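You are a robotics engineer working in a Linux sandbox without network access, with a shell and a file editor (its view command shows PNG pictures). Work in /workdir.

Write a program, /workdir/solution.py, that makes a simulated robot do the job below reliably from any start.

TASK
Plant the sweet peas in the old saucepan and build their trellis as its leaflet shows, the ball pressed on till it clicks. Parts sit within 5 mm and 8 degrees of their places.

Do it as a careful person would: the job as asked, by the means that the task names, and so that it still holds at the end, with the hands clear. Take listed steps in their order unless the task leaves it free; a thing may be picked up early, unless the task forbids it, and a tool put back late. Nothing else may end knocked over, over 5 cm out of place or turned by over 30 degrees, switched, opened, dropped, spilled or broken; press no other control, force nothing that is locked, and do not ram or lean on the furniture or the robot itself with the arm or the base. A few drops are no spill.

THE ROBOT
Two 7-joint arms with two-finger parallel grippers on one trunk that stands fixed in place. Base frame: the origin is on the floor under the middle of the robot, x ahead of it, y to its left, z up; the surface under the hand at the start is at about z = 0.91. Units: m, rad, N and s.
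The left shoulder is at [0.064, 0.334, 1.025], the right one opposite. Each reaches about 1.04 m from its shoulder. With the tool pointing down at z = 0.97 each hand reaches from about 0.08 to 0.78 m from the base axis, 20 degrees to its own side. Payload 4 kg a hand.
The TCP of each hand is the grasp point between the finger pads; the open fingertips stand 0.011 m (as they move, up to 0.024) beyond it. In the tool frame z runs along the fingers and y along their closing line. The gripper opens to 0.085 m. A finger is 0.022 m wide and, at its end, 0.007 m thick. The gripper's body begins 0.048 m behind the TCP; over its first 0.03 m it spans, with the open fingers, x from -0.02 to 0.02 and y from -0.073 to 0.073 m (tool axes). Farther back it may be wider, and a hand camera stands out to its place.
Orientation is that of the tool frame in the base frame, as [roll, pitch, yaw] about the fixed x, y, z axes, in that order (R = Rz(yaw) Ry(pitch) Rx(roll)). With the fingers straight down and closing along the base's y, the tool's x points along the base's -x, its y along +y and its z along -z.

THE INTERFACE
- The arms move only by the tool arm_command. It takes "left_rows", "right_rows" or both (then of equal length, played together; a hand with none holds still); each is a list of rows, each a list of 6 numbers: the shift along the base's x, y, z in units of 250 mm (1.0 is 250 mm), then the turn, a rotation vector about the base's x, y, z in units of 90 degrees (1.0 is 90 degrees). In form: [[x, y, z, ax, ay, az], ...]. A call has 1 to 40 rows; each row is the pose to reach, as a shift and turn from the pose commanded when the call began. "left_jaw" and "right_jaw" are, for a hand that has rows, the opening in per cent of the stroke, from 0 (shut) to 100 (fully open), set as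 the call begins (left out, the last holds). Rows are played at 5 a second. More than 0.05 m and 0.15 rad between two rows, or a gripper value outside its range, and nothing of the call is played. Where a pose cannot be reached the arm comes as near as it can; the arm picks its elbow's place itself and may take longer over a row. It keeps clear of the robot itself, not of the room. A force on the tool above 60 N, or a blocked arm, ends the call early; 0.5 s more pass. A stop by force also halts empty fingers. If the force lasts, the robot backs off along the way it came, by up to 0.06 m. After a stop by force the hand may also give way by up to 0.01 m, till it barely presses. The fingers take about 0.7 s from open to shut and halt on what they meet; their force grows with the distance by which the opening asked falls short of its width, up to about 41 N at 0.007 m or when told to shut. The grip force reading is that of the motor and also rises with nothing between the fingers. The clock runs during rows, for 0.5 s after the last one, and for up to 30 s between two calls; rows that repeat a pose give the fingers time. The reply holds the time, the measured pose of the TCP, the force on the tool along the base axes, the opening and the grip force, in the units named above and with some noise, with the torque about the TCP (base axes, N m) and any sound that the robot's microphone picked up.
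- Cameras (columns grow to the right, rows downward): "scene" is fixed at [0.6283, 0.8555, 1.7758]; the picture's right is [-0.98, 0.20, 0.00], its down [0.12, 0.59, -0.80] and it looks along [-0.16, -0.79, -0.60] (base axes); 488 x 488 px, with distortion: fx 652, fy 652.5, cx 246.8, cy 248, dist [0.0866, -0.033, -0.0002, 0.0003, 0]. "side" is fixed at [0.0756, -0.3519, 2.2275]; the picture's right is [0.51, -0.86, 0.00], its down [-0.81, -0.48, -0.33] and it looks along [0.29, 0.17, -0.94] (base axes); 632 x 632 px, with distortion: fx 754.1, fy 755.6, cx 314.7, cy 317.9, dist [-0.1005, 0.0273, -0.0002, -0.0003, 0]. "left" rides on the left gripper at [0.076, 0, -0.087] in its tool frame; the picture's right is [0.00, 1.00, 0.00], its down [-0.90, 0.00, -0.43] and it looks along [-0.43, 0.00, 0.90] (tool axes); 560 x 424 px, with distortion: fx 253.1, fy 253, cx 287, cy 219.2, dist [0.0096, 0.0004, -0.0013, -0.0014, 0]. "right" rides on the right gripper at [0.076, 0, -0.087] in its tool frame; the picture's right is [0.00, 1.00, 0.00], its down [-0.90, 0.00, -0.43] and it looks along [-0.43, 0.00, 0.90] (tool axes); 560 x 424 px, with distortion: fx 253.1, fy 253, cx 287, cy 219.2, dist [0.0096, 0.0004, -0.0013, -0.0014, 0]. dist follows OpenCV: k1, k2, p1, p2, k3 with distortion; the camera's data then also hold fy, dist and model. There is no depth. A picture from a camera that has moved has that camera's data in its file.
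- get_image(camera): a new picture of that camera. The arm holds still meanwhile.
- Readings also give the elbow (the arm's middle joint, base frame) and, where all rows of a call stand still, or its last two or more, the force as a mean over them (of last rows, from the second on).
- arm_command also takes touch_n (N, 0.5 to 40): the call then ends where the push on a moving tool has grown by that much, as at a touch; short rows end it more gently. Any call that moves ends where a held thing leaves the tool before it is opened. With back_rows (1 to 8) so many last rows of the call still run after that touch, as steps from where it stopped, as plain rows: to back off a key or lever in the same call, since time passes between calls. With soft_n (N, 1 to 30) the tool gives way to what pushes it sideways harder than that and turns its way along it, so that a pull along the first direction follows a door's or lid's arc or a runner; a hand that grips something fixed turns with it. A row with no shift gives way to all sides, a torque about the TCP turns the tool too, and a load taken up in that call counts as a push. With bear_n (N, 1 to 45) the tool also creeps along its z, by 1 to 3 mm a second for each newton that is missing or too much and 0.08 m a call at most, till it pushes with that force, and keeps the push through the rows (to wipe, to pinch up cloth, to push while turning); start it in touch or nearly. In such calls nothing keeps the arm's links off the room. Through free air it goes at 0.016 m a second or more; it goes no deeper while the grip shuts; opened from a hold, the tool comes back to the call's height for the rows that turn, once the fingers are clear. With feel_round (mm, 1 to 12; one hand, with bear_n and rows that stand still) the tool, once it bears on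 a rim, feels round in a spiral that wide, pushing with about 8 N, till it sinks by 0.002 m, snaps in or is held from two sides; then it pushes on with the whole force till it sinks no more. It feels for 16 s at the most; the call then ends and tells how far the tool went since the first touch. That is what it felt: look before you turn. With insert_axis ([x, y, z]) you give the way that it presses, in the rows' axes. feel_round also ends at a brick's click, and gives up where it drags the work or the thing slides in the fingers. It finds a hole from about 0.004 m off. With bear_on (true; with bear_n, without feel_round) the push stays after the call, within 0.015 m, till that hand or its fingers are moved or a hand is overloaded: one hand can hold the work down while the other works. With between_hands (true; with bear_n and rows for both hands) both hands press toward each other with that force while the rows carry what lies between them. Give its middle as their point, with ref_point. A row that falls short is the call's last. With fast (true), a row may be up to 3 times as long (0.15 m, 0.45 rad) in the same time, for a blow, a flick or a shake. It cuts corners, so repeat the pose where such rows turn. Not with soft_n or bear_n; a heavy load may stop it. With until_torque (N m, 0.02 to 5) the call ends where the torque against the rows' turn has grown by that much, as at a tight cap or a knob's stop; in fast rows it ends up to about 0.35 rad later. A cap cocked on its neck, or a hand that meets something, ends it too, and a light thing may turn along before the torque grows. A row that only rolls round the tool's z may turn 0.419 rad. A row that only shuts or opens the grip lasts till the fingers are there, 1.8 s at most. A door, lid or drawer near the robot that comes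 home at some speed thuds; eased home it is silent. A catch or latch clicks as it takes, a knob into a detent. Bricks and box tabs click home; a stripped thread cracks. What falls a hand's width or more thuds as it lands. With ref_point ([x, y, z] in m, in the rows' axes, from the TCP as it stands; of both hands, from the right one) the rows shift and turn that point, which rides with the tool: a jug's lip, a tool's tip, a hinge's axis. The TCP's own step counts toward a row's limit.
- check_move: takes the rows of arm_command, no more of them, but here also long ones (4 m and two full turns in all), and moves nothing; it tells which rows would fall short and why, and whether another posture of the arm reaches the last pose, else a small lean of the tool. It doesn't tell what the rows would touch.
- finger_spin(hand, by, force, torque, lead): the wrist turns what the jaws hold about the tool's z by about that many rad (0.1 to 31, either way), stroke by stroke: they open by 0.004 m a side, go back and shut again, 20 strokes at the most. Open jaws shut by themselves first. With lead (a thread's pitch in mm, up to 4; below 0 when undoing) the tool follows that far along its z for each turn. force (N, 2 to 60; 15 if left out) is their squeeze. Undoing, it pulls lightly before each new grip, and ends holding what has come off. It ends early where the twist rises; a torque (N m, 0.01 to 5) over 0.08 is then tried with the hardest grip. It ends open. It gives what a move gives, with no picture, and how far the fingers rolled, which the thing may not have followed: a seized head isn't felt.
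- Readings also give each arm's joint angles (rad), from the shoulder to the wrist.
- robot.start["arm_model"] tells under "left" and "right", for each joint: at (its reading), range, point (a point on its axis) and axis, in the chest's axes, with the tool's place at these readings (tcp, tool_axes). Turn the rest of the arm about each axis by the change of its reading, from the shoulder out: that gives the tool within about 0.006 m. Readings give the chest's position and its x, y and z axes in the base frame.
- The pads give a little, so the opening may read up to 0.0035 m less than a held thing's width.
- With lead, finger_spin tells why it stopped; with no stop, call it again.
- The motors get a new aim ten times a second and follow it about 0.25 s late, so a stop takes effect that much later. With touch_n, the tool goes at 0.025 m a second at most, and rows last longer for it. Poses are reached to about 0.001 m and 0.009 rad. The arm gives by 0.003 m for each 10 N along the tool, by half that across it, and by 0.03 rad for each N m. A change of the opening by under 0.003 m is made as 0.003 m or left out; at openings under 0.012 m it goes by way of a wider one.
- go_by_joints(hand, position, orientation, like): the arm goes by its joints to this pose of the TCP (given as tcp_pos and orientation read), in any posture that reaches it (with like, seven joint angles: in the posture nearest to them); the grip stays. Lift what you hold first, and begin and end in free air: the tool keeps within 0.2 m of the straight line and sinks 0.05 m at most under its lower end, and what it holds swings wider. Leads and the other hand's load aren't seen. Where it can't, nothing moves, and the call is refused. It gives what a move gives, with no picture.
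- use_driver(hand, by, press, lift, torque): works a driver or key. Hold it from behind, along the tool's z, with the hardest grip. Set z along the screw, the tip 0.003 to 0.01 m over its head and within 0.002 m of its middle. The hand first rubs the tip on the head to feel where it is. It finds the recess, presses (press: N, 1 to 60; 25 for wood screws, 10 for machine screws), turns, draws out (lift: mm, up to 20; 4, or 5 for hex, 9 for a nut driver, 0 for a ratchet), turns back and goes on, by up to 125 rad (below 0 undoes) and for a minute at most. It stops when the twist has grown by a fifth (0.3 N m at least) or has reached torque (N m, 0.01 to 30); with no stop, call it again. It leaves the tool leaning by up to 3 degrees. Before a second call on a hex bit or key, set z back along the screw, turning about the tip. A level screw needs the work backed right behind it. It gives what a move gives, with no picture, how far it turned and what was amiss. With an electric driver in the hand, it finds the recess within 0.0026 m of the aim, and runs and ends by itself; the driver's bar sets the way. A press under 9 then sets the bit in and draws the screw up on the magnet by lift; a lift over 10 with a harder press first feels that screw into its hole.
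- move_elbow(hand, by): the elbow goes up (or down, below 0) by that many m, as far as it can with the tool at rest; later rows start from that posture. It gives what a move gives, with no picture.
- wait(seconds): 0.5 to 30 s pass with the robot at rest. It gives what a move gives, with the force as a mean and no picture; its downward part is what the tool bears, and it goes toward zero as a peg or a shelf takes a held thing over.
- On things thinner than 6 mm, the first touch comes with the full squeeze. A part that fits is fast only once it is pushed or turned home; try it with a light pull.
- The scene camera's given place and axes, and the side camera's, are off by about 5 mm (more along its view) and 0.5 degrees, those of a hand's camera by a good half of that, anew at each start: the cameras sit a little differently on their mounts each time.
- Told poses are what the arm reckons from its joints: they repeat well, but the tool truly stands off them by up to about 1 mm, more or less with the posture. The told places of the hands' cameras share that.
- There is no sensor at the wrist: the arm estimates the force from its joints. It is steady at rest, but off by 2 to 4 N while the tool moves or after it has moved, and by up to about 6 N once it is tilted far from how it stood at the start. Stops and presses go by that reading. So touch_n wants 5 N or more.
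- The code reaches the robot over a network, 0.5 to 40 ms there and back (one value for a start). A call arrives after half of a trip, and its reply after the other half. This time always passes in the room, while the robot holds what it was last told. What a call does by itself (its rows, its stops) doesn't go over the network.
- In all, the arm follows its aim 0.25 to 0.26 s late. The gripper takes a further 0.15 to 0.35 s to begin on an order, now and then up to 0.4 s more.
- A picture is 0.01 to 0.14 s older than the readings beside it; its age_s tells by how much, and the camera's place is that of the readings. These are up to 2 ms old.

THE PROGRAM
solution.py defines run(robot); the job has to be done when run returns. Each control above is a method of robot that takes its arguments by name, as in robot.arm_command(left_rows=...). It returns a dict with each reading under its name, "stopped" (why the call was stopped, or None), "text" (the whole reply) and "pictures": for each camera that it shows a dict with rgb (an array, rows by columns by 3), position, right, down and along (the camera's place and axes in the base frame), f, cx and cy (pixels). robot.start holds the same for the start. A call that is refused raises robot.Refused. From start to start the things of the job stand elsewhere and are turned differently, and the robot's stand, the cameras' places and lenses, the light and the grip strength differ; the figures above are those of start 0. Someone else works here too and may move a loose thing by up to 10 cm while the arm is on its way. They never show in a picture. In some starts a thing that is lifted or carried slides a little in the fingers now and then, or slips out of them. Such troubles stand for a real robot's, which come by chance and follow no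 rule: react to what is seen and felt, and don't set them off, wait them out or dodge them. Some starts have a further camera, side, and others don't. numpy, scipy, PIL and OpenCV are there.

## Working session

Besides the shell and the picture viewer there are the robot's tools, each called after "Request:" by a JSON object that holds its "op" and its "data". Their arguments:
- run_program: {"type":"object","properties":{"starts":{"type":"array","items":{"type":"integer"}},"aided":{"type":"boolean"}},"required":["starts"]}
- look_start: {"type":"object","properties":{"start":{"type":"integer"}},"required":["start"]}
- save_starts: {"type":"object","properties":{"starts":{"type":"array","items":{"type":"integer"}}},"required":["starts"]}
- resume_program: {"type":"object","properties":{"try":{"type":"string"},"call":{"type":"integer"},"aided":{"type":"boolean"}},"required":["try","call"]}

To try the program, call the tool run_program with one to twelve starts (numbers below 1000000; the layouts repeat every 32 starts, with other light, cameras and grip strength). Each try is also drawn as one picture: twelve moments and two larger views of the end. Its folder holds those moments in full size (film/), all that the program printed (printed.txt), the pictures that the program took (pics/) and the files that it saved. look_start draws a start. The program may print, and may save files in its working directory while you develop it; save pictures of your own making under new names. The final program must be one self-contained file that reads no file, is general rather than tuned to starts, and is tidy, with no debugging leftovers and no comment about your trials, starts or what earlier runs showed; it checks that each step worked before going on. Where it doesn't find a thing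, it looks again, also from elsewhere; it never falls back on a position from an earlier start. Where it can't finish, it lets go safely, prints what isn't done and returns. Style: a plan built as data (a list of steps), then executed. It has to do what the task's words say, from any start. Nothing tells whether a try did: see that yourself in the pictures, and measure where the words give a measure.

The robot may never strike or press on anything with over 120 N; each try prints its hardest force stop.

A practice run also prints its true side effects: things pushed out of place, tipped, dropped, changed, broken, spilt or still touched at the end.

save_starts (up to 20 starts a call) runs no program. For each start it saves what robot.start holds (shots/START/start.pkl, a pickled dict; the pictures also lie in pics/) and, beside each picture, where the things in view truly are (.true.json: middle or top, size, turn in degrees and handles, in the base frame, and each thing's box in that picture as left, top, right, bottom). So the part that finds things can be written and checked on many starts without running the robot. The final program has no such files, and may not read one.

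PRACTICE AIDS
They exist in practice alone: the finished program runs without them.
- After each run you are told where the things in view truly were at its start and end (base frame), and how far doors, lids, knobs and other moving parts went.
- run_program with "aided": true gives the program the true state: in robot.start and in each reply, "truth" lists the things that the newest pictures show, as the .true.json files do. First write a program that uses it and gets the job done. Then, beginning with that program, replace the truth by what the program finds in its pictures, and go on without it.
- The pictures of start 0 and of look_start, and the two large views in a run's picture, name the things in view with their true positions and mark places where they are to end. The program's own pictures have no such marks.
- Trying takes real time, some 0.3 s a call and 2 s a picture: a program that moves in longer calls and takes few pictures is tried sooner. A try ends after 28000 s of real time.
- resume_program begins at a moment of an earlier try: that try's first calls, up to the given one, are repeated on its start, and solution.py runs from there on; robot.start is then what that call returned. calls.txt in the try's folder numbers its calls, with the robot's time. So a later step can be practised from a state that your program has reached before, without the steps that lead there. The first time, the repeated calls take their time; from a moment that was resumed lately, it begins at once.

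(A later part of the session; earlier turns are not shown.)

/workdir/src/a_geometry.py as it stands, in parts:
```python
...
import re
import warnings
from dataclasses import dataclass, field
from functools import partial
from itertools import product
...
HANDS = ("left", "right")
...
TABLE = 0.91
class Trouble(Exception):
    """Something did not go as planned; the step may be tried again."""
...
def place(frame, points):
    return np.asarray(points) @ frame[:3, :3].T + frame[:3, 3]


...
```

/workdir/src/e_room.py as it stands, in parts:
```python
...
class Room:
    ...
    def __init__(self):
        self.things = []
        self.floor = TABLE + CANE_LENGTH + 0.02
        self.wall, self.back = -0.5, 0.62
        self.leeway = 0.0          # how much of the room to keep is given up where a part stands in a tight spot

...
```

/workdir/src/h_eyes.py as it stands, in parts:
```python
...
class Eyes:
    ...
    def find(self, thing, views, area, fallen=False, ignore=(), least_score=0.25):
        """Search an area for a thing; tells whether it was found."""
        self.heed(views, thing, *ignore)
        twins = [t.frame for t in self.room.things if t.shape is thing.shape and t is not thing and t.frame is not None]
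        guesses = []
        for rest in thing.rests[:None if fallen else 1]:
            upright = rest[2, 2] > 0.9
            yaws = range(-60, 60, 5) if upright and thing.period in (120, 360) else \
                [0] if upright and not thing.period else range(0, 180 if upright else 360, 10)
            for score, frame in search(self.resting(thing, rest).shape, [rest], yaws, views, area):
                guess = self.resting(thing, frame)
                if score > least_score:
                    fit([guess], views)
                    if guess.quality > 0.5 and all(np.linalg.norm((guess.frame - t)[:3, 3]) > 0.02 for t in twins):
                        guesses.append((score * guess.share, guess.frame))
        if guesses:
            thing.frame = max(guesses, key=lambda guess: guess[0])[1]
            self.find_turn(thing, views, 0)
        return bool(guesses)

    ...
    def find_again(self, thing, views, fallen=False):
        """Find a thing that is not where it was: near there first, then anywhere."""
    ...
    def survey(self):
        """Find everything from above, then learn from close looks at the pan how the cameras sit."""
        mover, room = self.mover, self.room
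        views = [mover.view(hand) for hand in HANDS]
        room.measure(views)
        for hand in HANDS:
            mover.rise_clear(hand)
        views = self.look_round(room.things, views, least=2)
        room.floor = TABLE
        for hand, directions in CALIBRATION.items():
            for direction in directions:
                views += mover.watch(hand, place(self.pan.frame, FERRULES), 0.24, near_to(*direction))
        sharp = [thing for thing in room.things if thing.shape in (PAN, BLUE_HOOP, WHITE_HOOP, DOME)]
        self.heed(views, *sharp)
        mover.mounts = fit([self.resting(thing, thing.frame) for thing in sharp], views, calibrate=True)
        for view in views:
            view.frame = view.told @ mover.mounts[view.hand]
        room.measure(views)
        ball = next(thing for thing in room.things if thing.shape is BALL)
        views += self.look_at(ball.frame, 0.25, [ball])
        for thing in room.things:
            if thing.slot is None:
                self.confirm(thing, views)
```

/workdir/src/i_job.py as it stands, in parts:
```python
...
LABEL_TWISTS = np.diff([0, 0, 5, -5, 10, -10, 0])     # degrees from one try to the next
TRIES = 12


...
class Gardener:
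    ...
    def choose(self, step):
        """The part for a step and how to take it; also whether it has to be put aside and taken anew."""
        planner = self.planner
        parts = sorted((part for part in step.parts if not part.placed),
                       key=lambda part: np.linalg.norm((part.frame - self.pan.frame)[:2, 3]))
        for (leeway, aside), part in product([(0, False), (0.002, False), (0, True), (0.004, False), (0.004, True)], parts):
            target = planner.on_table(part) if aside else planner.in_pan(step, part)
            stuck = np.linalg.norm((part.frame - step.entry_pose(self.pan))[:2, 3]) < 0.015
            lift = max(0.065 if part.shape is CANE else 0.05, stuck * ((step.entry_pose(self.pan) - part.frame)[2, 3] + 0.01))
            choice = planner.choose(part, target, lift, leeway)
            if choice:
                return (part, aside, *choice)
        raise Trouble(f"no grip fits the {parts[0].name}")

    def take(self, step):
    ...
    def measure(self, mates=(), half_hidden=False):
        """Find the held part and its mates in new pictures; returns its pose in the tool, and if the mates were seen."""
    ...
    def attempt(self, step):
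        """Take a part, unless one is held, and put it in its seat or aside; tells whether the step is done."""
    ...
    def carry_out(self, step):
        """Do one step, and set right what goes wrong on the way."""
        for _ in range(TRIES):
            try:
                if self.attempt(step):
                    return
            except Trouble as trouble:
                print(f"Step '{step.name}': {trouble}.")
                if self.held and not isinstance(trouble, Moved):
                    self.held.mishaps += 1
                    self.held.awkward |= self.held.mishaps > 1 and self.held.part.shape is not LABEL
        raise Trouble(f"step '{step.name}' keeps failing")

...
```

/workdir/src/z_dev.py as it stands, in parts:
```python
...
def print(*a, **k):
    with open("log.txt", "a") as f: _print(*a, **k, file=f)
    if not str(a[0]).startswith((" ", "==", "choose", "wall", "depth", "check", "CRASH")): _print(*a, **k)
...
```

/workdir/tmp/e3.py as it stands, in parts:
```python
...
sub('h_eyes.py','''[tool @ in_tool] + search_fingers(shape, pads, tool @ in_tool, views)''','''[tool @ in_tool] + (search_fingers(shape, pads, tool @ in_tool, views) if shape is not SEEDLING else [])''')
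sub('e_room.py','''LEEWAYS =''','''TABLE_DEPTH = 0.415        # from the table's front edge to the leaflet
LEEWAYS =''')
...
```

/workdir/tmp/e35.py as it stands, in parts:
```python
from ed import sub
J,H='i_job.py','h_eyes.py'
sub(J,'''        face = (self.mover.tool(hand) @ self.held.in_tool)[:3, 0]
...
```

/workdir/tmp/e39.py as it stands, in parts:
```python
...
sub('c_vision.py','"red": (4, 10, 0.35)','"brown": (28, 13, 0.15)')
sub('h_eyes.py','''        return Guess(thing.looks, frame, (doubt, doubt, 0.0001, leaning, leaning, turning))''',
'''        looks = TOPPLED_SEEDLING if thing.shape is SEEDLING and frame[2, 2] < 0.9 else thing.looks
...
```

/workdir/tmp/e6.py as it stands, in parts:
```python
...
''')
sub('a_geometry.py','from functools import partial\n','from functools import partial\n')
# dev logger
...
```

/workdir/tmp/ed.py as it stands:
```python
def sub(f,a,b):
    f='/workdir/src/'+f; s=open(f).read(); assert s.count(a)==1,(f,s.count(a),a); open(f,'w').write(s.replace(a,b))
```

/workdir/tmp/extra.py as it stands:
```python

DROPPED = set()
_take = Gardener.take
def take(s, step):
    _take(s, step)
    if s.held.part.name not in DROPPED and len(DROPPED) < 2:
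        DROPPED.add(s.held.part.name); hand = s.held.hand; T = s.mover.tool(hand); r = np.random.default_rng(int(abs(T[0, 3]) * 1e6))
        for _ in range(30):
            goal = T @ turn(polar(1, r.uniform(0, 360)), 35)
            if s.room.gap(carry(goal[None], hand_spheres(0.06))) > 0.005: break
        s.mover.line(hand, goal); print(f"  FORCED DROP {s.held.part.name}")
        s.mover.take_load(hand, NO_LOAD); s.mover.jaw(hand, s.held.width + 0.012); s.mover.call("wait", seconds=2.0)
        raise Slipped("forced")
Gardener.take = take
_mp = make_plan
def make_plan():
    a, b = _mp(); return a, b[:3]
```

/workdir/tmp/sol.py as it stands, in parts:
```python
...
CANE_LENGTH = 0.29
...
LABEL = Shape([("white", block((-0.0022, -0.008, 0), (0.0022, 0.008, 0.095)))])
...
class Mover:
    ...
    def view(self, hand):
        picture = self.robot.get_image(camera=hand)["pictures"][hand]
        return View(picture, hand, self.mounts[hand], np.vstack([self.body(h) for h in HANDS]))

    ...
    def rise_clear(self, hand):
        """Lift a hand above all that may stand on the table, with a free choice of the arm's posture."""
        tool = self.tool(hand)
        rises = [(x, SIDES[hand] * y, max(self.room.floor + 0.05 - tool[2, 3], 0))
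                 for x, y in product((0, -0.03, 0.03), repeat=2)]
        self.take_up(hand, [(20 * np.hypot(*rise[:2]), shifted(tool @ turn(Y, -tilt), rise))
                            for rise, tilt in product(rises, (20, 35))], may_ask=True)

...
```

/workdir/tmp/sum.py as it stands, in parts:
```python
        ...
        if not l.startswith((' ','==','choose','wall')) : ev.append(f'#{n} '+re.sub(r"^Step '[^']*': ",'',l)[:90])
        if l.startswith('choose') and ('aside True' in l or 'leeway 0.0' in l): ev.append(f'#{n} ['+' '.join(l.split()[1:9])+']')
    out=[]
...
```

Request:
{"op": "run_program", "data": {"starts": [160,161,162,165,166,170], "aided": true}}

```text
start 160: the program ran to its end; ended at 275 s after 173 calls; force stops 0; side effects: none; picture: runs/035_start160/film.png
truly, at the start (base frame, m): old red saucepan middle [0.496, -0.034, 0.962], turned -85.0 degrees; white trellis hoop middle [0.315, -0.342, 0.918], turned 177.0 degrees; sweet pea seedling middle [0.304, -0.021, 0.951], turned -93.0 degrees; blue trellis hoop middle [0.561, 0.131, 0.918], turned -73.0 degrees; sweet pea seedling middle [0.334, -0.111, 0.951], turned -55.0 degrees; beaded cane middle [0.477, -0.391, 1.06], turned -77.0 degrees; sweet pea label middle [0.487, -0.44, 0.962], turned -77.0 degrees; sweet pea seedling middle [0.33, -0.203, 0.951], turned -175.0 degrees; beaded cane middle [0.466, -0.342, 1.06], turned -77.0 degrees; beaded cane middle [0.455, -0.293, 1.06], turned -77.0 degrees; green trellis dome middle [0.34, 0.119, 0.948], turned -83.0 degrees; yellow ball finial middle [0.265, -0.224, 0.925], turned -154.0 degrees; cane rack middle [0.471, -0.366, 0.93], turned -77.0 degrees; small pink saucer middle [0.602, 0.33, 0.919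], turned -90.0 degrees
truly, at the end (base frame, m): old red saucepan middle [0.496, -0.034, 0.962], turned -85.0 degrees; white trellis hoop middle [0.315, -0.342, 0.918], turned 177.0 degrees; sweet pea seedling middle [0.524, -0.134, 0.991], turned -132.0 degrees; blue trellis hoop middle [0.561, 0.131, 0.918], turned -73.0 degrees; sweet pea seedling middle [0.52, -0.064, 0.991], turned -55.0 degrees; beaded cane middle [0.477, -0.391, 1.06], turned -77.0 degrees; sweet pea label middle [0.487, -0.44, 0.962], turned -77.0 degrees; sweet pea seedling middle [0.4, -0.21, 0.929], turned 111.0 degrees; beaded cane middle [0.466, -0.342, 1.06], turned -77.0 degrees; beaded cane middle [0.455, -0.293, 1.06], turned -77.0 degrees; green trellis dome middle [0.34, 0.119, 0.948], turned -83.0 degrees; yellow ball finial middle [0.265, -0.224, 0.925], turned -154.0 degrees; trellis leaflet middle [0.766, -0.06, 1.043], turned -90.0 degrees; cane rack middle [0.471, -0.366, 0.93], turned -77.0 degrees; bare succulent middle [0.722, 0.27, 0.945], turned -90.0 degrees; small pink saucer middle [0.602, 0.33, 0.919], turned -90.0 degrees
The seedling 3 has slipped out of the fingers.
The seedling 1 has slipped out of the fingers.
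Step 'plant seedling 3': no grip fits the seedling 1.
Step 'plant seedling 3': no grip fits the seedling 1.
Step 'plant seedling 3': no grip fits the seedling 1.
Step 'plant seedling 3': no grip fits the seedling 1.
Step 'plant seedling 3': no grip fits the seedling 1.
Step 'plant seedling 3': no grip fits the seedling 1.
Step 'plant seedling 3': no grip fits the seedling 1.
Step 'plant seedling 3': no grip fits the seedling 1.
Step 'plant seedling 3': no grip fits the seedling 1.
Step 'plant seedling 3': no grip fits the seedling 1.
Step 'plant seedling 3': no grip fits the seedling 1.
Step 'plant seedling 3': no grip fits the seedling 1.
Giving up: step 'plant seedling 3' keeps failing.
Not done: plant seedling 3.

start 161: the program ran to its end; ended at 1053 s after 594 calls; force stops 0; side effects: none; picture: runs/035_start161/film.png
truly, at the start (base frame, m): old red saucepan middle [0.51, -0.08, 0.962], turned -91.0 degrees; white trellis hoop middle [0.411, -0.407, 0.918], turned 79.0 degrees; sweet pea seedling middle [0.357, -0.07, 0.951], turned -90.0 degrees; blue trellis hoop middle [0.629, 0.061, 0.918], turned -92.0 degrees; sweet pea seedling middle [0.338, -0.134, 0.951], turned -82.0 degrees; beaded cane middle [0.569, -0.444, 1.06], turned -87.0 degrees; sweet pea label middle [0.572, -0.494, 0.962], turned -87.0 degrees; sweet pea seedling middle [0.362, -0.27, 0.951], turned -3.0 degrees; beaded cane middle [0.566, -0.395, 1.06], turned -87.0 degrees; beaded cane middle [0.564, -0.345, 1.06], turned -87.0 degrees; green trellis dome middle [0.472, 0.115, 0.948], turned -86.0 degrees; yellow ball finial middle [0.455, -0.285, 0.925], turned 39.0 degrees; cane rack middle [0.568, -0.419, 0.93], turned -87.0 degrees; trellis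 leaflet middle [0.816, -0.11, 1.043], turned -90.0 degrees; small pink saucer middle [0.652, 0.28, 0.919], turned -90.0 degrees
truly, at the end (base frame, m): old red saucepan middle [0.51, -0.08, 0.962], turned -91.0 degrees; white trellis hoop middle [0.411, -0.407, 0.918], turned 79.0 degrees; sweet pea seedling middle [0.468, -0.033, 0.929], turned -70.0 degrees; blue trellis hoop middle [0.629, 0.061, 0.918], turned -92.0 degrees; sweet pea seedling middle [0.159, -0.098, 0.064], turned 157.0 degrees; beaded cane middle [0.569, -0.444, 1.06], turned -87.0 degrees; sweet pea label middle [0.572, -0.494, 0.962], turned -87.0 degrees; sweet pea seedling middle [0.529, -0.109, 0.991], turned 12.0 degrees; beaded cane middle [0.566, -0.395, 1.06], turned -87.0 degrees; beaded cane middle [0.564, -0.345, 1.06], turned -87.0 degrees; green trellis dome middle [0.472, 0.115, 0.948], turned -86.0 degrees; yellow ball finial middle [0.455, -0.285, 0.925], turned 39.0 degrees; cane rack middle [0.568, -0.419, 0.93], turned -87.0 degrees; small pink saucer middle [0.652, 0.28, 0.919], turned -90.0 degrees
 the seedling 1 does not stay where it is seen.
The seedling 1 is not where it was; looking for it.
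The seedling 1 is not where it was; looking for it.
The seedling 1 is not where it was; looking for it.
The seedling 1 is not where it was; looking for it.
The seedling 1 is not where it was; looking for it.
Step 'plant seedling 1': the seedling 1 does not stay where it is seen.
The seedling 1 is not where it was; looking for it.
The seedling 1 is not where it was; looking for it.
The seedling 1 is not where it was; looking for it.
The seedling 1 is not where it was; looking for it.
The seedling 1 is not where it was; looking for it.
Step 'plant seedling 1': the seedling 1 does not stay where it is seen.
The seedling 1 is not where it was; looking for it.
The seedling 1 is not where it was; looking for it.
The seedling 1 is not where it was; looking for it.
The seedling 1 is not where it was; looking for it.
The seedling 1 is not where it was; looking for it.
Step 'plant seedling 1': the seedling 1 does not stay where it is seen.
The seedling 1 is not where it was; looking for it.
The seedling 1 is not where it was; looking for it.
The seedling 1 is not where it was; looking for it.
The seedling 1 is not where it was; looking for it.
The seedling 1 is not where it was; looking for it.
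Step 'plant seedling 2': the fingers did not close on the seedling 1.
The seedling 1 is not where it was; looking for it.
The seedling 1 is not where it was; looking for it.
The seedling 1 is not where it was; looking for it.
The seedling 1 is not where it was; looking for it.
Step 'plant seedling 2': the fingers did not close on the seedling 1.
Step 'plant seedling 2': the fingers did not close on the seedling 1.
Step 'plant seedling 2': the fingers did not close on the seedling 1.
Step 'plant seedling 2': the fingers did not close on the seedling 1.
Step 'plant seedling 2': the fingers did not close on the seedling 1.
Step 'plant seedling 2': the fingers did not close on the seedling 1.
The seedling 1 is not where it was; looking for it.
Step 'plant seedling 2': the fingers did not close on the seedling 1.
Step 'plant seedling 2': the fingers did not close on the seedling 1.
Step 'plant seedling 2': the fingers did not close on the seedling 1.
Step 'plant seedling 2': the fingers did not close on the seedling 1.
Step 'plant seedling 2': the fingers did not close on the seedling 1.
Giving up: step 'plant seedling 2' keeps failing.
Not done: plant seedling 2; plant seedling 3.

start 162: the program ran to its end; ended at 313 s after 218 calls; force stops 0; side effects: none; picture: runs/035_start162/film.png
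truly, at the start (base frame, m): old red saucepan middle [0.468, -0.03, 0.962], turned -92.0 degrees; white trellis hoop middle [0.357, -0.374, 0.918], turned -70.0 degrees; sweet pea seedling middle [0.618, -0.161, 0.951], turned -65.0 degrees; blue trellis hoop middle [0.564, 0.101, 0.918], turned -106.0 degrees; sweet pea seedling middle [0.297, -0.079, 0.951], turned -115.0 degrees; beaded cane middle [0.537, -0.377, 1.06], turned -90.0 degrees; sweet pea label middle [0.537, -0.427, 0.962], turned -90.0 degrees; sweet pea seedling middle [0.3, -0.202, 0.951], turned -102.0 degrees; beaded cane middle [0.538, -0.327, 1.06], turned -90.0 degrees; beaded cane middle [0.538, -0.277, 1.06], turned -90.0 degrees; green trellis dome middle [0.356, 0.115, 0.948], turned -91.0 degrees; yellow ball finial middle [0.409, -0.24, 0.925], turned 96.0 degrees; cane rack middle [0.538, -0.352, 0.93], turned -90.0 degrees
truly, at the end (base frame, m): old red saucepan middle [0.468, -0.03, 0.962], turned -92.0 degrees; white trellis hoop middle [0.357, -0.374, 0.918], turned -70.0 degrees; sweet pea seedling middle [0.427, -0.095, 0.991], turned 104.0 degrees; blue trellis hoop middle [0.564, 0.101, 0.918], turned -106.0 degrees; sweet pea seedling middle [0.487, -0.061, 0.991], turned -105.0 degrees; beaded cane middle [0.537, -0.377, 1.06], turned -90.0 degrees; sweet pea label middle [0.537, -0.427, 0.962], turned -90.0 degrees; sweet pea seedling middle [0.484, -0.131, 0.991], turned -108.0 degrees; beaded cane middle [0.538, -0.327, 1.06], turned -90.0 degrees; beaded cane middle [0.538, -0.277, 1.06], turned -90.0 degrees; green trellis dome middle [0.356, 0.115, 0.948], turned -91.0 degrees; yellow ball finial middle [0.409, -0.24, 0.925], turned 96.0 degrees; cane rack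 middle [0.538, -0.352, 0.93], turned -90.0 degrees; trellis leaflet middle [0.766, -0.06, 1.043], turned -90.0 degrees
The seedling 3 has slipped out of the fingers.
The seedling 1 has slipped out of the fingers.
All steps are done.

start 165: the program ran to its end; ended at 305 s after 211 calls; force stops 0; side effects: none; picture: runs/035_start165/film.png
truly, at the start (base frame, m): old red saucepan middle [0.452, -0.025, 0.962], turned -90.0 degrees; white trellis hoop middle [0.312, -0.413, 0.918], turned 140.0 degrees; sweet pea seedling middle [0.317, -0.019, 0.951], turned -56.0 degrees; blue trellis hoop middle [0.545, 0.13, 0.918], turned -92.0 degrees; sweet pea seedling middle [0.433, -0.223, 0.951], turned -115.0 degrees; beaded cane middle [0.544, -0.367, 1.06], turned -97.0 degrees; sweet pea label middle [0.538, -0.417, 0.962], turned -97.0 degrees; sweet pea seedling middle [0.279, -0.164, 0.951], turned 176.0 degrees; beaded cane middle [0.55, -0.318, 1.06], turned -97.0 degrees; beaded cane middle [0.556, -0.268, 1.06], turned -97.0 degrees; green trellis dome middle [0.338, 0.099, 0.948], turned -89.0 degrees; yellow ball finial middle [0.453, -0.29, 0.925], turned -161.0 degrees; cane rack middle [0.547, -0.343, 0.93], turned -97.0 degrees; trellis leaflet middle [0.766, -0.06, 1.043], turned -90.0 degrees
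truly, at the end (base frame, m): old red saucepan middle [0.452, -0.025, 0.962], turned -90.0 degrees; white trellis hoop middle [0.312, -0.413, 0.918], turned 140.0 degrees; sweet pea seedling middle [0.472, -0.126, 0.991], turned -75.0 degrees; blue trellis hoop middle [0.545, 0.13, 0.918], turned -92.0 degrees; sweet pea seedling middle [0.472, -0.054, 0.991], turned -25.0 degrees; beaded cane middle [0.544, -0.367, 1.06], turned -97.0 degrees; sweet pea label middle [0.538, -0.417, 0.962], turned -97.0 degrees; sweet pea seedling middle [0.413, -0.09, 0.991], turned 180.0 degrees; beaded cane middle [0.55, -0.318, 1.06], turned -97.0 degrees; beaded cane middle [0.556, -0.268, 1.06], turned -97.0 degrees; green trellis dome middle [0.338, 0.099, 0.948], turned -89.0 degrees; yellow ball finial middle [0.372, -0.474, 0.924], turned -137.0 degrees; trellis leaflet middle [0.766, -0.06, 1.043], turned -90.0 degrees; small pink saucer middle [0.602, 0.33, 0.919], turned -90.0 degrees; bare succulent middle [0.722, 0.27, 0.945], turned -90.0 degrees; cane rack middle [0.547, -0.343, 0.93], turned -97.0 degrees
The seedling 3 has slipped out of the fingers.
The seedling 2 has slipped out of the fingers.
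All steps are done.

start 166: the program ran to its end; ended at 319 s after 217 calls; force stops 0; side effects: st pea2 on the floor; picture: runs/035_start166/film.png
truly, at the start (base frame, m): old red saucepan middle [0.521, -0.037, 0.962], turned -88.0 degrees; white trellis hoop middle [0.435, -0.335, 0.918], turned -87.0 degrees; sweet pea seedling middle [0.357, -0.02, 0.951], turned -90.0 degrees; blue trellis hoop middle [0.604, 0.101, 0.918], turned -105.0 degrees; sweet pea seedling middle [0.677, -0.155, 0.951], turned -80.0 degrees; beaded cane middle [0.581, -0.374, 1.06], turned -94.0 degrees; sweet pea label middle [0.578, -0.424, 0.962], turned -94.0 degrees; sweet pea seedling middle [0.382, -0.104, 0.951], turned 51.0 degrees; beaded cane middle [0.585, -0.324, 1.06], turned -94.0 degrees; beaded cane middle [0.588, -0.274, 1.06], turned -94.0 degrees; green trellis dome middle [0.428, 0.161, 0.948], turned -74.0 degrees; yellow ball finial middle [0.358, -0.451, 0.925], turned 19.0 degrees; cane rack middle [0.583, -0.349, 0.93], turned -94.0 degrees
truly, at the end (base frame, m): old red saucepan middle [0.521, -0.037, 0.962], turned -88.0 degrees; white trellis hoop middle [0.435, -0.335, 0.918], turned -87.0 degrees; sweet pea seedling middle [0.546, -0.136, 0.991], turned -117.0 degrees; blue trellis hoop middle [0.604, 0.101, 0.918], turned -105.0 degrees; sweet pea seedling middle [0.543, -0.066, 0.991], turned -68.0 degrees; beaded cane middle [0.581, -0.374, 1.06], turned -94.0 degrees; sweet pea label middle [0.578, -0.424, 0.962], turned -94.0 degrees; sweet pea seedling middle [0.452, -0.118, 0.019], turned -112.0 degrees; beaded cane middle [0.585, -0.324, 1.06], turned -94.0 degrees; beaded cane middle [0.588, -0.274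, 1.06], turned -94.0 degrees; green trellis dome middle [0.428, 0.161, 0.948], turned -74.0 degrees; yellow ball finial middle [0.358, -0.451, 0.925], turned 19.0 degrees; trellis leaflet middle [0.816, -0.06, 1.043], turned -90.0 degrees; cane rack middle [0.583, -0.349, 0.93], turned -94.0 degrees; small pink saucer middle [0.652, 0.33, 0.919], turned -90.0 degrees; bare succulent middle [0.772, 0.27, 0.945], turned -90.0 degrees
The seedling 2 has slipped out of the fingers.
The seedling 3 has slipped out of the fingers.
The seedling 2 is not where it was; looking for it.
The seedling 2 is not where it was; looking for it.
The seedling 2 is not where it was; looking for it.
Step 'plant seedling 3': no grip fits the seedling 2.
Step 'plant seedling 3': no grip fits the seedling 2.
Step 'plant seedling 3': no grip fits the seedling 2.
Step 'plant seedling 3': no grip fits the seedling 2.
Step 'plant seedling 3': no grip fits the seedling 2.
Step 'plant seedling 3': no grip fits the seedling 2.
Step 'plant seedling 3': no grip fits the seedling 2.
Step 'plant seedling 3': no grip fits the seedling 2.
Step 'plant seedling 3': no grip fits the seedling 2.
Step 'plant seedling 3': no grip fits the seedling 2.
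Step 'plant seedling 3': no grip fits the seedling 2.
Step 'plant seedling 3': no grip fits the seedling 2.
Giving up: step 'plant seedling 3' keeps failing.
Not done: plant seedling 3.

start 170: the program ran to its end; ended at 371 s after 259 calls; force stops 0; side effects: none; picture: runs/035_start170/film.png
truly, at the start (base frame, m): old red saucepan middle [0.502, -0.125, 0.962], turned -90.0 degrees; white trellis hoop middle [0.414, -0.44, 0.918], turned -90.0 degrees; sweet pea seedling middle [0.652, -0.218, 0.951], turned 3.0 degrees; blue trellis hoop middle [0.612, 0.031, 0.918], turned -85.0 degrees; sweet pea seedling middle [0.346, -0.241, 0.951], turned -6.0 degrees; beaded cane middle [0.588, -0.471, 1.06], turned -102.0 degrees; sweet pea label middle [0.577, -0.52, 0.962], turned -102.0 degrees; sweet pea seedling middle [0.355, -0.327, 0.951], turned 26.0 degrees; beaded cane middle [0.598, -0.422, 1.06], turned -102.0 degrees; beaded cane middle [0.609, -0.373, 1.06], turned -102.0 degrees; green trellis dome middle [0.393, 0.021, 0.948], turned -90.0 degrees; yellow ball finial middle [0.491, -0.556, 0.925], turned 23.0 degrees; cane rack middle [0.593, -0.447, 0.93], turned -102.0 degrees; trellis leaflet middle [0.813, -0.161, 1.043], turned -90.0 degrees; small pink saucer middle [0.652, 0.23, 0.919], turned -90.0 degrees; bare succulent middle [0.772, 0.17, 0.945], turned -90.0 degrees
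truly, at the end (base frame, m): old red saucepan middle [0.502, -0.125, 0.962], turned -90.0 degrees; white trellis hoop middle [0.414, -0.44, 0.918], turned -90.0 degrees; sweet pea seedling middle [0.523, -0.155, 0.991], turned 168.0 degrees; blue trellis hoop middle [0.612, 0.031, 0.918], turned -85.0 degrees; sweet pea seedling middle [0.462, -0.191, 0.991], turned -57.0 degrees; beaded cane middle [0.588, -0.471, 1.06], turned -102.0 degrees; sweet pea label middle [0.577, -0.52, 0.962], turned -102.0 degrees; sweet pea seedling middle [0.524, -0.225, 0.991], turned 42.0 degrees; beaded cane middle [0.598, -0.422, 1.06], turned -102.0 degrees; beaded cane middle [0.609, -0.373, 1.06], turned -102.0 degrees; green trellis dome middle [0.393, 0.021, 0.948], turned -90.0 degrees; yellow ball finial middle [0.491, -0.556, 0.925], turned 23.0 degrees; trellis leaflet middle [0.813, -0.161, 1.043], turned -90.0 degrees; small pink saucer middle [0.652, 0.23, 0.919], turned -90.0 degrees; bare succulent middle [0.772, 0.17, 0.945], turned -90.0 degrees; cane rack middle [0.593, -0.447, 0.93], turned -102.0 degrees
The seedling 3 has slipped out of the fingers.
The seedling 1 has slipped out of the fingers.
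All steps are done.
```

```bash
cd /workdir; for r in 160 161 166; do echo == $r; grep "choose\|False\|FORCED\|True seed" runs/035_start$r/log.txt | sed 's/aside False //; s/leeway 0 //' | cut -c1-130 | head -9; done; grep -c "tilt [6-9][0-9] yaw" runs/035*/log.txt
```

```text
== 160
choose seedling 3 right w 0.038 tilt 0 az 0 above 0 at [ 0.3336 -0.1105  0.91  ]
  FORCED DROP seedling 3
   False seedling 3: err[0.2 -0.7 0.0] true z[0.91, 0.992] tilt 0 yaw -45.0 (mine -102.8)
choose seedling 3 right w 0.038 tilt 0 az 0 above 0 at [ 0.3262 -0.1327  0.91  ]
   True seedling 3: err[-0.9 0.2 2.0] true z[0.95, 1.032] tilt 0 yaw -55.0 (mine -115.2)
choose seedling 1 right w 0.038 tilt 0 az 0 above 0 at [ 0.3294 -0.204   0.91  ]
  FORCED DROP seedling 1
   False seedling 1: err[-1.3 -0.9 11.1] true z[0.897, 0.96] tilt 84 yaw 111.0 (mine -77.4)
choose seedling 2 right w 0.038 tilt 0 az 0 above 0 at [ 0.3028 -0.0209  0.91  ]
== 161
choose seedling 3 right w 0.038 tilt 0 az 0 above 0 at [ 0.357  -0.0704  0.91  ]
  FORCED DROP seedling 3
   False seedling 3: err[-1.3 -1.5 11.1] true z[0.897, 0.96] tilt 84 yaw -70.0 (mine -62.9)
choose seedling 1 right w 0.038 tilt 0 az 0 above 0 at [ 0.3379 -0.1336  0.91  ]
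  FORCED DROP seedling 1
   False seedling 1: err[-8.8 13.5 13.0] true z[0.897, 0.96] tilt 84 yaw -70.0 (mine -89.7)
choose seedling 1 right w 0.038 tilt 25 az 0 above 0 at [ 0.4592 -0.0196  0.91  ]
choose seedling 1 right w 0.038 tilt 25 az 0 above 0 at [ 0.4701 -0.0219  0.91  ]
choose seedling 1 right w 0.038 tilt 25 az 0 above 0 at [ 0.4605 -0.0154  0.91  ]
== 166
choose seedling 2 right w 0.038 tilt 0 az 0 above 0 at [ 0.381 -0.104  0.91 ]
  FORCED DROP seedling 2
   False seedling 2: err[79.9 166.3 -0.0] true z[0.91, 0.992] tilt 0 yaw -90.0 (mine -89.0)
choose seedling 3 right w 0.038 tilt 0 az 0 above 0 at [ 0.6792 -0.1564  0.91  ]
  FORCED DROP seedling 3
   False seedling 3: err[-1.4 1.0 0.0] true z[0.91, 0.992] tilt 0 yaw -89.0 (mine -92.0)
choose seedling 3 right w 0.038 tilt 0 az 0 above 0 at [ 0.6706 -0.1429  0.91  ]
   True seedling 3: err[-0.2 1.2 3.4] true z[0.95, 1.032] tilt 0 yaw -68.0 (mine -73.1)
choose seedling 1 right w 0.038 tilt 0 az 0 above 0 at [ 0.3563 -0.0207  0.91  ]
runs/035_start160/log.txt:2
runs/035_start161/log.txt:3
runs/035_start162/log.txt:2
runs/035_start165/log.txt:2
runs/035_start166/log.txt:1
runs/035_start170/log.txt:3
```

```bash
cd /workdir/tmp; rm extra.py; cat > e40.py <<'E'
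from ed import sub
sub('h_eyes.py','''        twins = [t.frame for t in self.room.things if t.shape is thing.shape and t is not thing and t.frame is not None]
''','''        mark = np.vstack([corners for _, corners in thing.looks.pieces]).mean(0)
        twins = [place(t.frame, mark) for t in self.room.things
                 if t.shape is thing.shape and t is not thing and t.frame is not None]
''')
sub('h_eyes.py','''                    if guess.quality > 0.5 and all(np.linalg.norm((guess.frame - t)[:3, 3]) > 0.02 for t in twins):
''','''                    taken = any(np.linalg.norm((place(guess.frame, mark) - twin)[:2]) < 0.025 for twin in twins)
                    if guess.quality > 0.5 and not taken:
''')
sub('i_job.py','''TRIES = 12
''','''TRIES, SAME_TROUBLES = 12, 4
''')
sub('i_job.py','''        for _ in range(TRIES):
            try:
                if self.attempt(step):
                    return
            except Trouble as trouble:
                print(f"Step '{step.name}': {trouble}.")
                if self.held and not isinstance(trouble, Moved):
                    self.held.mishaps += 1
                    self.held.awkward |= self.held.mishaps > 1 and self.held.part.shape is not LABEL
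''','''        troubles = []
        for _ in range(TRIES):
            try:
                if self.attempt(step):
                    return
            except Moved as news:
                print(f"Step '{step.name}': {news}.")
            except Trouble as trouble:
                print(f"Step '{step.name}': {trouble}.")
                troubles.append(str(trouble))
                if troubles.count(str(trouble)) == SAME_TROUBLES:
                    break
                if self.held:
                    self.held.mishaps += 1
                    self.held.awkward |= self.held.mishaps > 1 and self.held.part.shape is not LABEL
''')
sub('i_job.py','''        raise Trouble(f"no grip fits the {parts[0].name}")
''','''        self.eyes.find_again(parts[0], [], fallen=True)
        raise Trouble(f"no grip fits the {parts[0].name}")
''')
sub('e_room.py','''        self.floor = TABLE + CANE_LENGTH + 0.02
        self.wall, self.back = -0.5, 0.62
''','''        self.floor = TABLE + CANE_LENGTH + 0.02      # cautious bounds, till the cameras have seen the table
        self.wall, self.back = -0.5, 0.62
''')
sub('h_eyes.py','''        views = [mover.view(hand) for hand in HANDS]
        room.measure(views)
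        for hand in HANDS:
            mover.rise_clear(hand)
''','''        views = [mover.view(hand) for hand in HANDS]
        with suppress(Trouble):
            room.measure(views)
        for hand in HANDS:
            mover.rise_clear(hand)
''')
sub('a_geometry.py','''import warnings
''','''import warnings
from contextlib import suppress
''')
E
python e40.py; bash build.sh; grep -h "^wall" ../runs/034*/log.txt | cut -c1-50 | awk '{printf "%.3f %.3f; ", $2, $4}'; echo; awk 'length>120{print FILENAME": "FNR": "length}' ../src/[a-y]*.py | sed 's/..\/src\///' | tr '\n' ';'; head -30 fake.py
```

```text
-0.497 0.667; -0.549 0.717; -0.497 0.667; -0.497 0.717; -0.499 0.667; -0.497 0.719; -0.549 0.669; -0.497 0.719; -0.597 0.617; -0.497 0.667; -0.547 0.667; -0.599 0.719; 
c_vision.py: 300: 125;f_mover.py: 105: 124;g_plan.py: 23: 122;g_plan.py: 90: 122;g_plan.py: 98: 133;g_plan.py: 100: 153;g_plan.py: 120: 127;g_plan.py: 121: 131;g_plan.py: 123: 135;h_eyes.py: 11: 122;h_eyes.py: 74: 128;h_eyes.py: 127: 125;i_job.py: 112: 121;i_job.py: 132: 122;i_job.py: 169: 124;i_job.py: 172: 126;i_job.py: 232: 121;i_job.py: 241: 123;i_job.py: 266: 121;i_job.py: 307: 130;i_job.py: 325: 122;i_job.py: 350: 127;"""kinematics-only dry run with truth as vision"""
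import sys,time,traceback,warnings; warnings.simplefilter('ignore')
import sol
from dev import *
class Refused(Exception): pass
class Fake:
    Refused=Refused
    def __init__(s,n):
        s.start=cam.start(n); s.r=dict(s.start); s.arms={h:Arm(s.start,h) for h in HANDS}; s.t=0; s.n=0; s.grip=None
    def set(s,h,q):
        T=s.arms[h].forward(q[None])[0][0]; s.r[h+'_joint angles']=list(q); s.r[h+'_tcp_pos']=T[:3,3]; s.r[h+'_orientation']=Rotation.from_matrix(T[:3,:3]).as_euler('xyz'); s.r['stopped']=None; s.r['text']=''; s.n+=1
        return dict(s.r)
    def go_by_joints(s,hand,position,orientation,like):
        s.t+=0.7+3*np.abs(np.array(like)-s.r[hand+'_joint angles']).max(); return s.set(hand,np.array(like))
    def arm_command(s,**k):
        h='left' if 'left_rows' in k else 'right'; q=np.array(s.r[h+'_joint angles']); T=s.arms[h].forward(q[None])[0][0]
        if h+'_jaw' in k: s.r[h+'_width']=k[h+'_jaw']*0.00085 if not s.grip else s.next
        for r in k[h+'_rows']:
            r=np.array(r)*np.repeat([0.25,np.pi/2],3); G=pose(T[:3,3]+r[:3],twist(r)[:3,:3]@T[:3,:3]); q2,ok=s.arms[h].follow(q[None],G); q=q2[0]; s.t+=0.2
            if not ok[0] or s.arms[h].slack(q)<0: print('   !! line unreachable',h,s.arms[h].slack(q)); break
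        s.t+=0.5
        return s.set(h,q)
NAMES={'old red saucepan':'saucepan','cane rack':'rack','beaded cane':'cane','sweet pea label':'label','blue trellis hoop':'blue','white trellis hoop':'white','green trellis dome':'dome','yellow ball finial':'ball','sweet pea seedling':'seedling'}
def setup(n):
    F=Fake(n); G=Gardener(F); T=true_frames(truth(n)); G.room.measure(start_views(n)); G.room.wall=round(G.room.wall/0.05)*0.05+0.001
    fr={NAMES[k]:v for k,v in T.items() if k in NAMES}
    if 'ball' in fr:
        t=[t for t in truth(n) if 'ball' in t['name']][0]; fr['ball']=[pose(t['centre'])@turn(Z,t['yaw'])@turn(Y,90)@pose((0,0,-0.0197))]
    if 'rack' not in fr: fr['rack']=[pose(np.mean([f[:3,3] for f in fr['cane']+fr['label']],0)-0.005*Z,fr['label'][0][:3,:3])]
    def find(thing,*a,**k):
```

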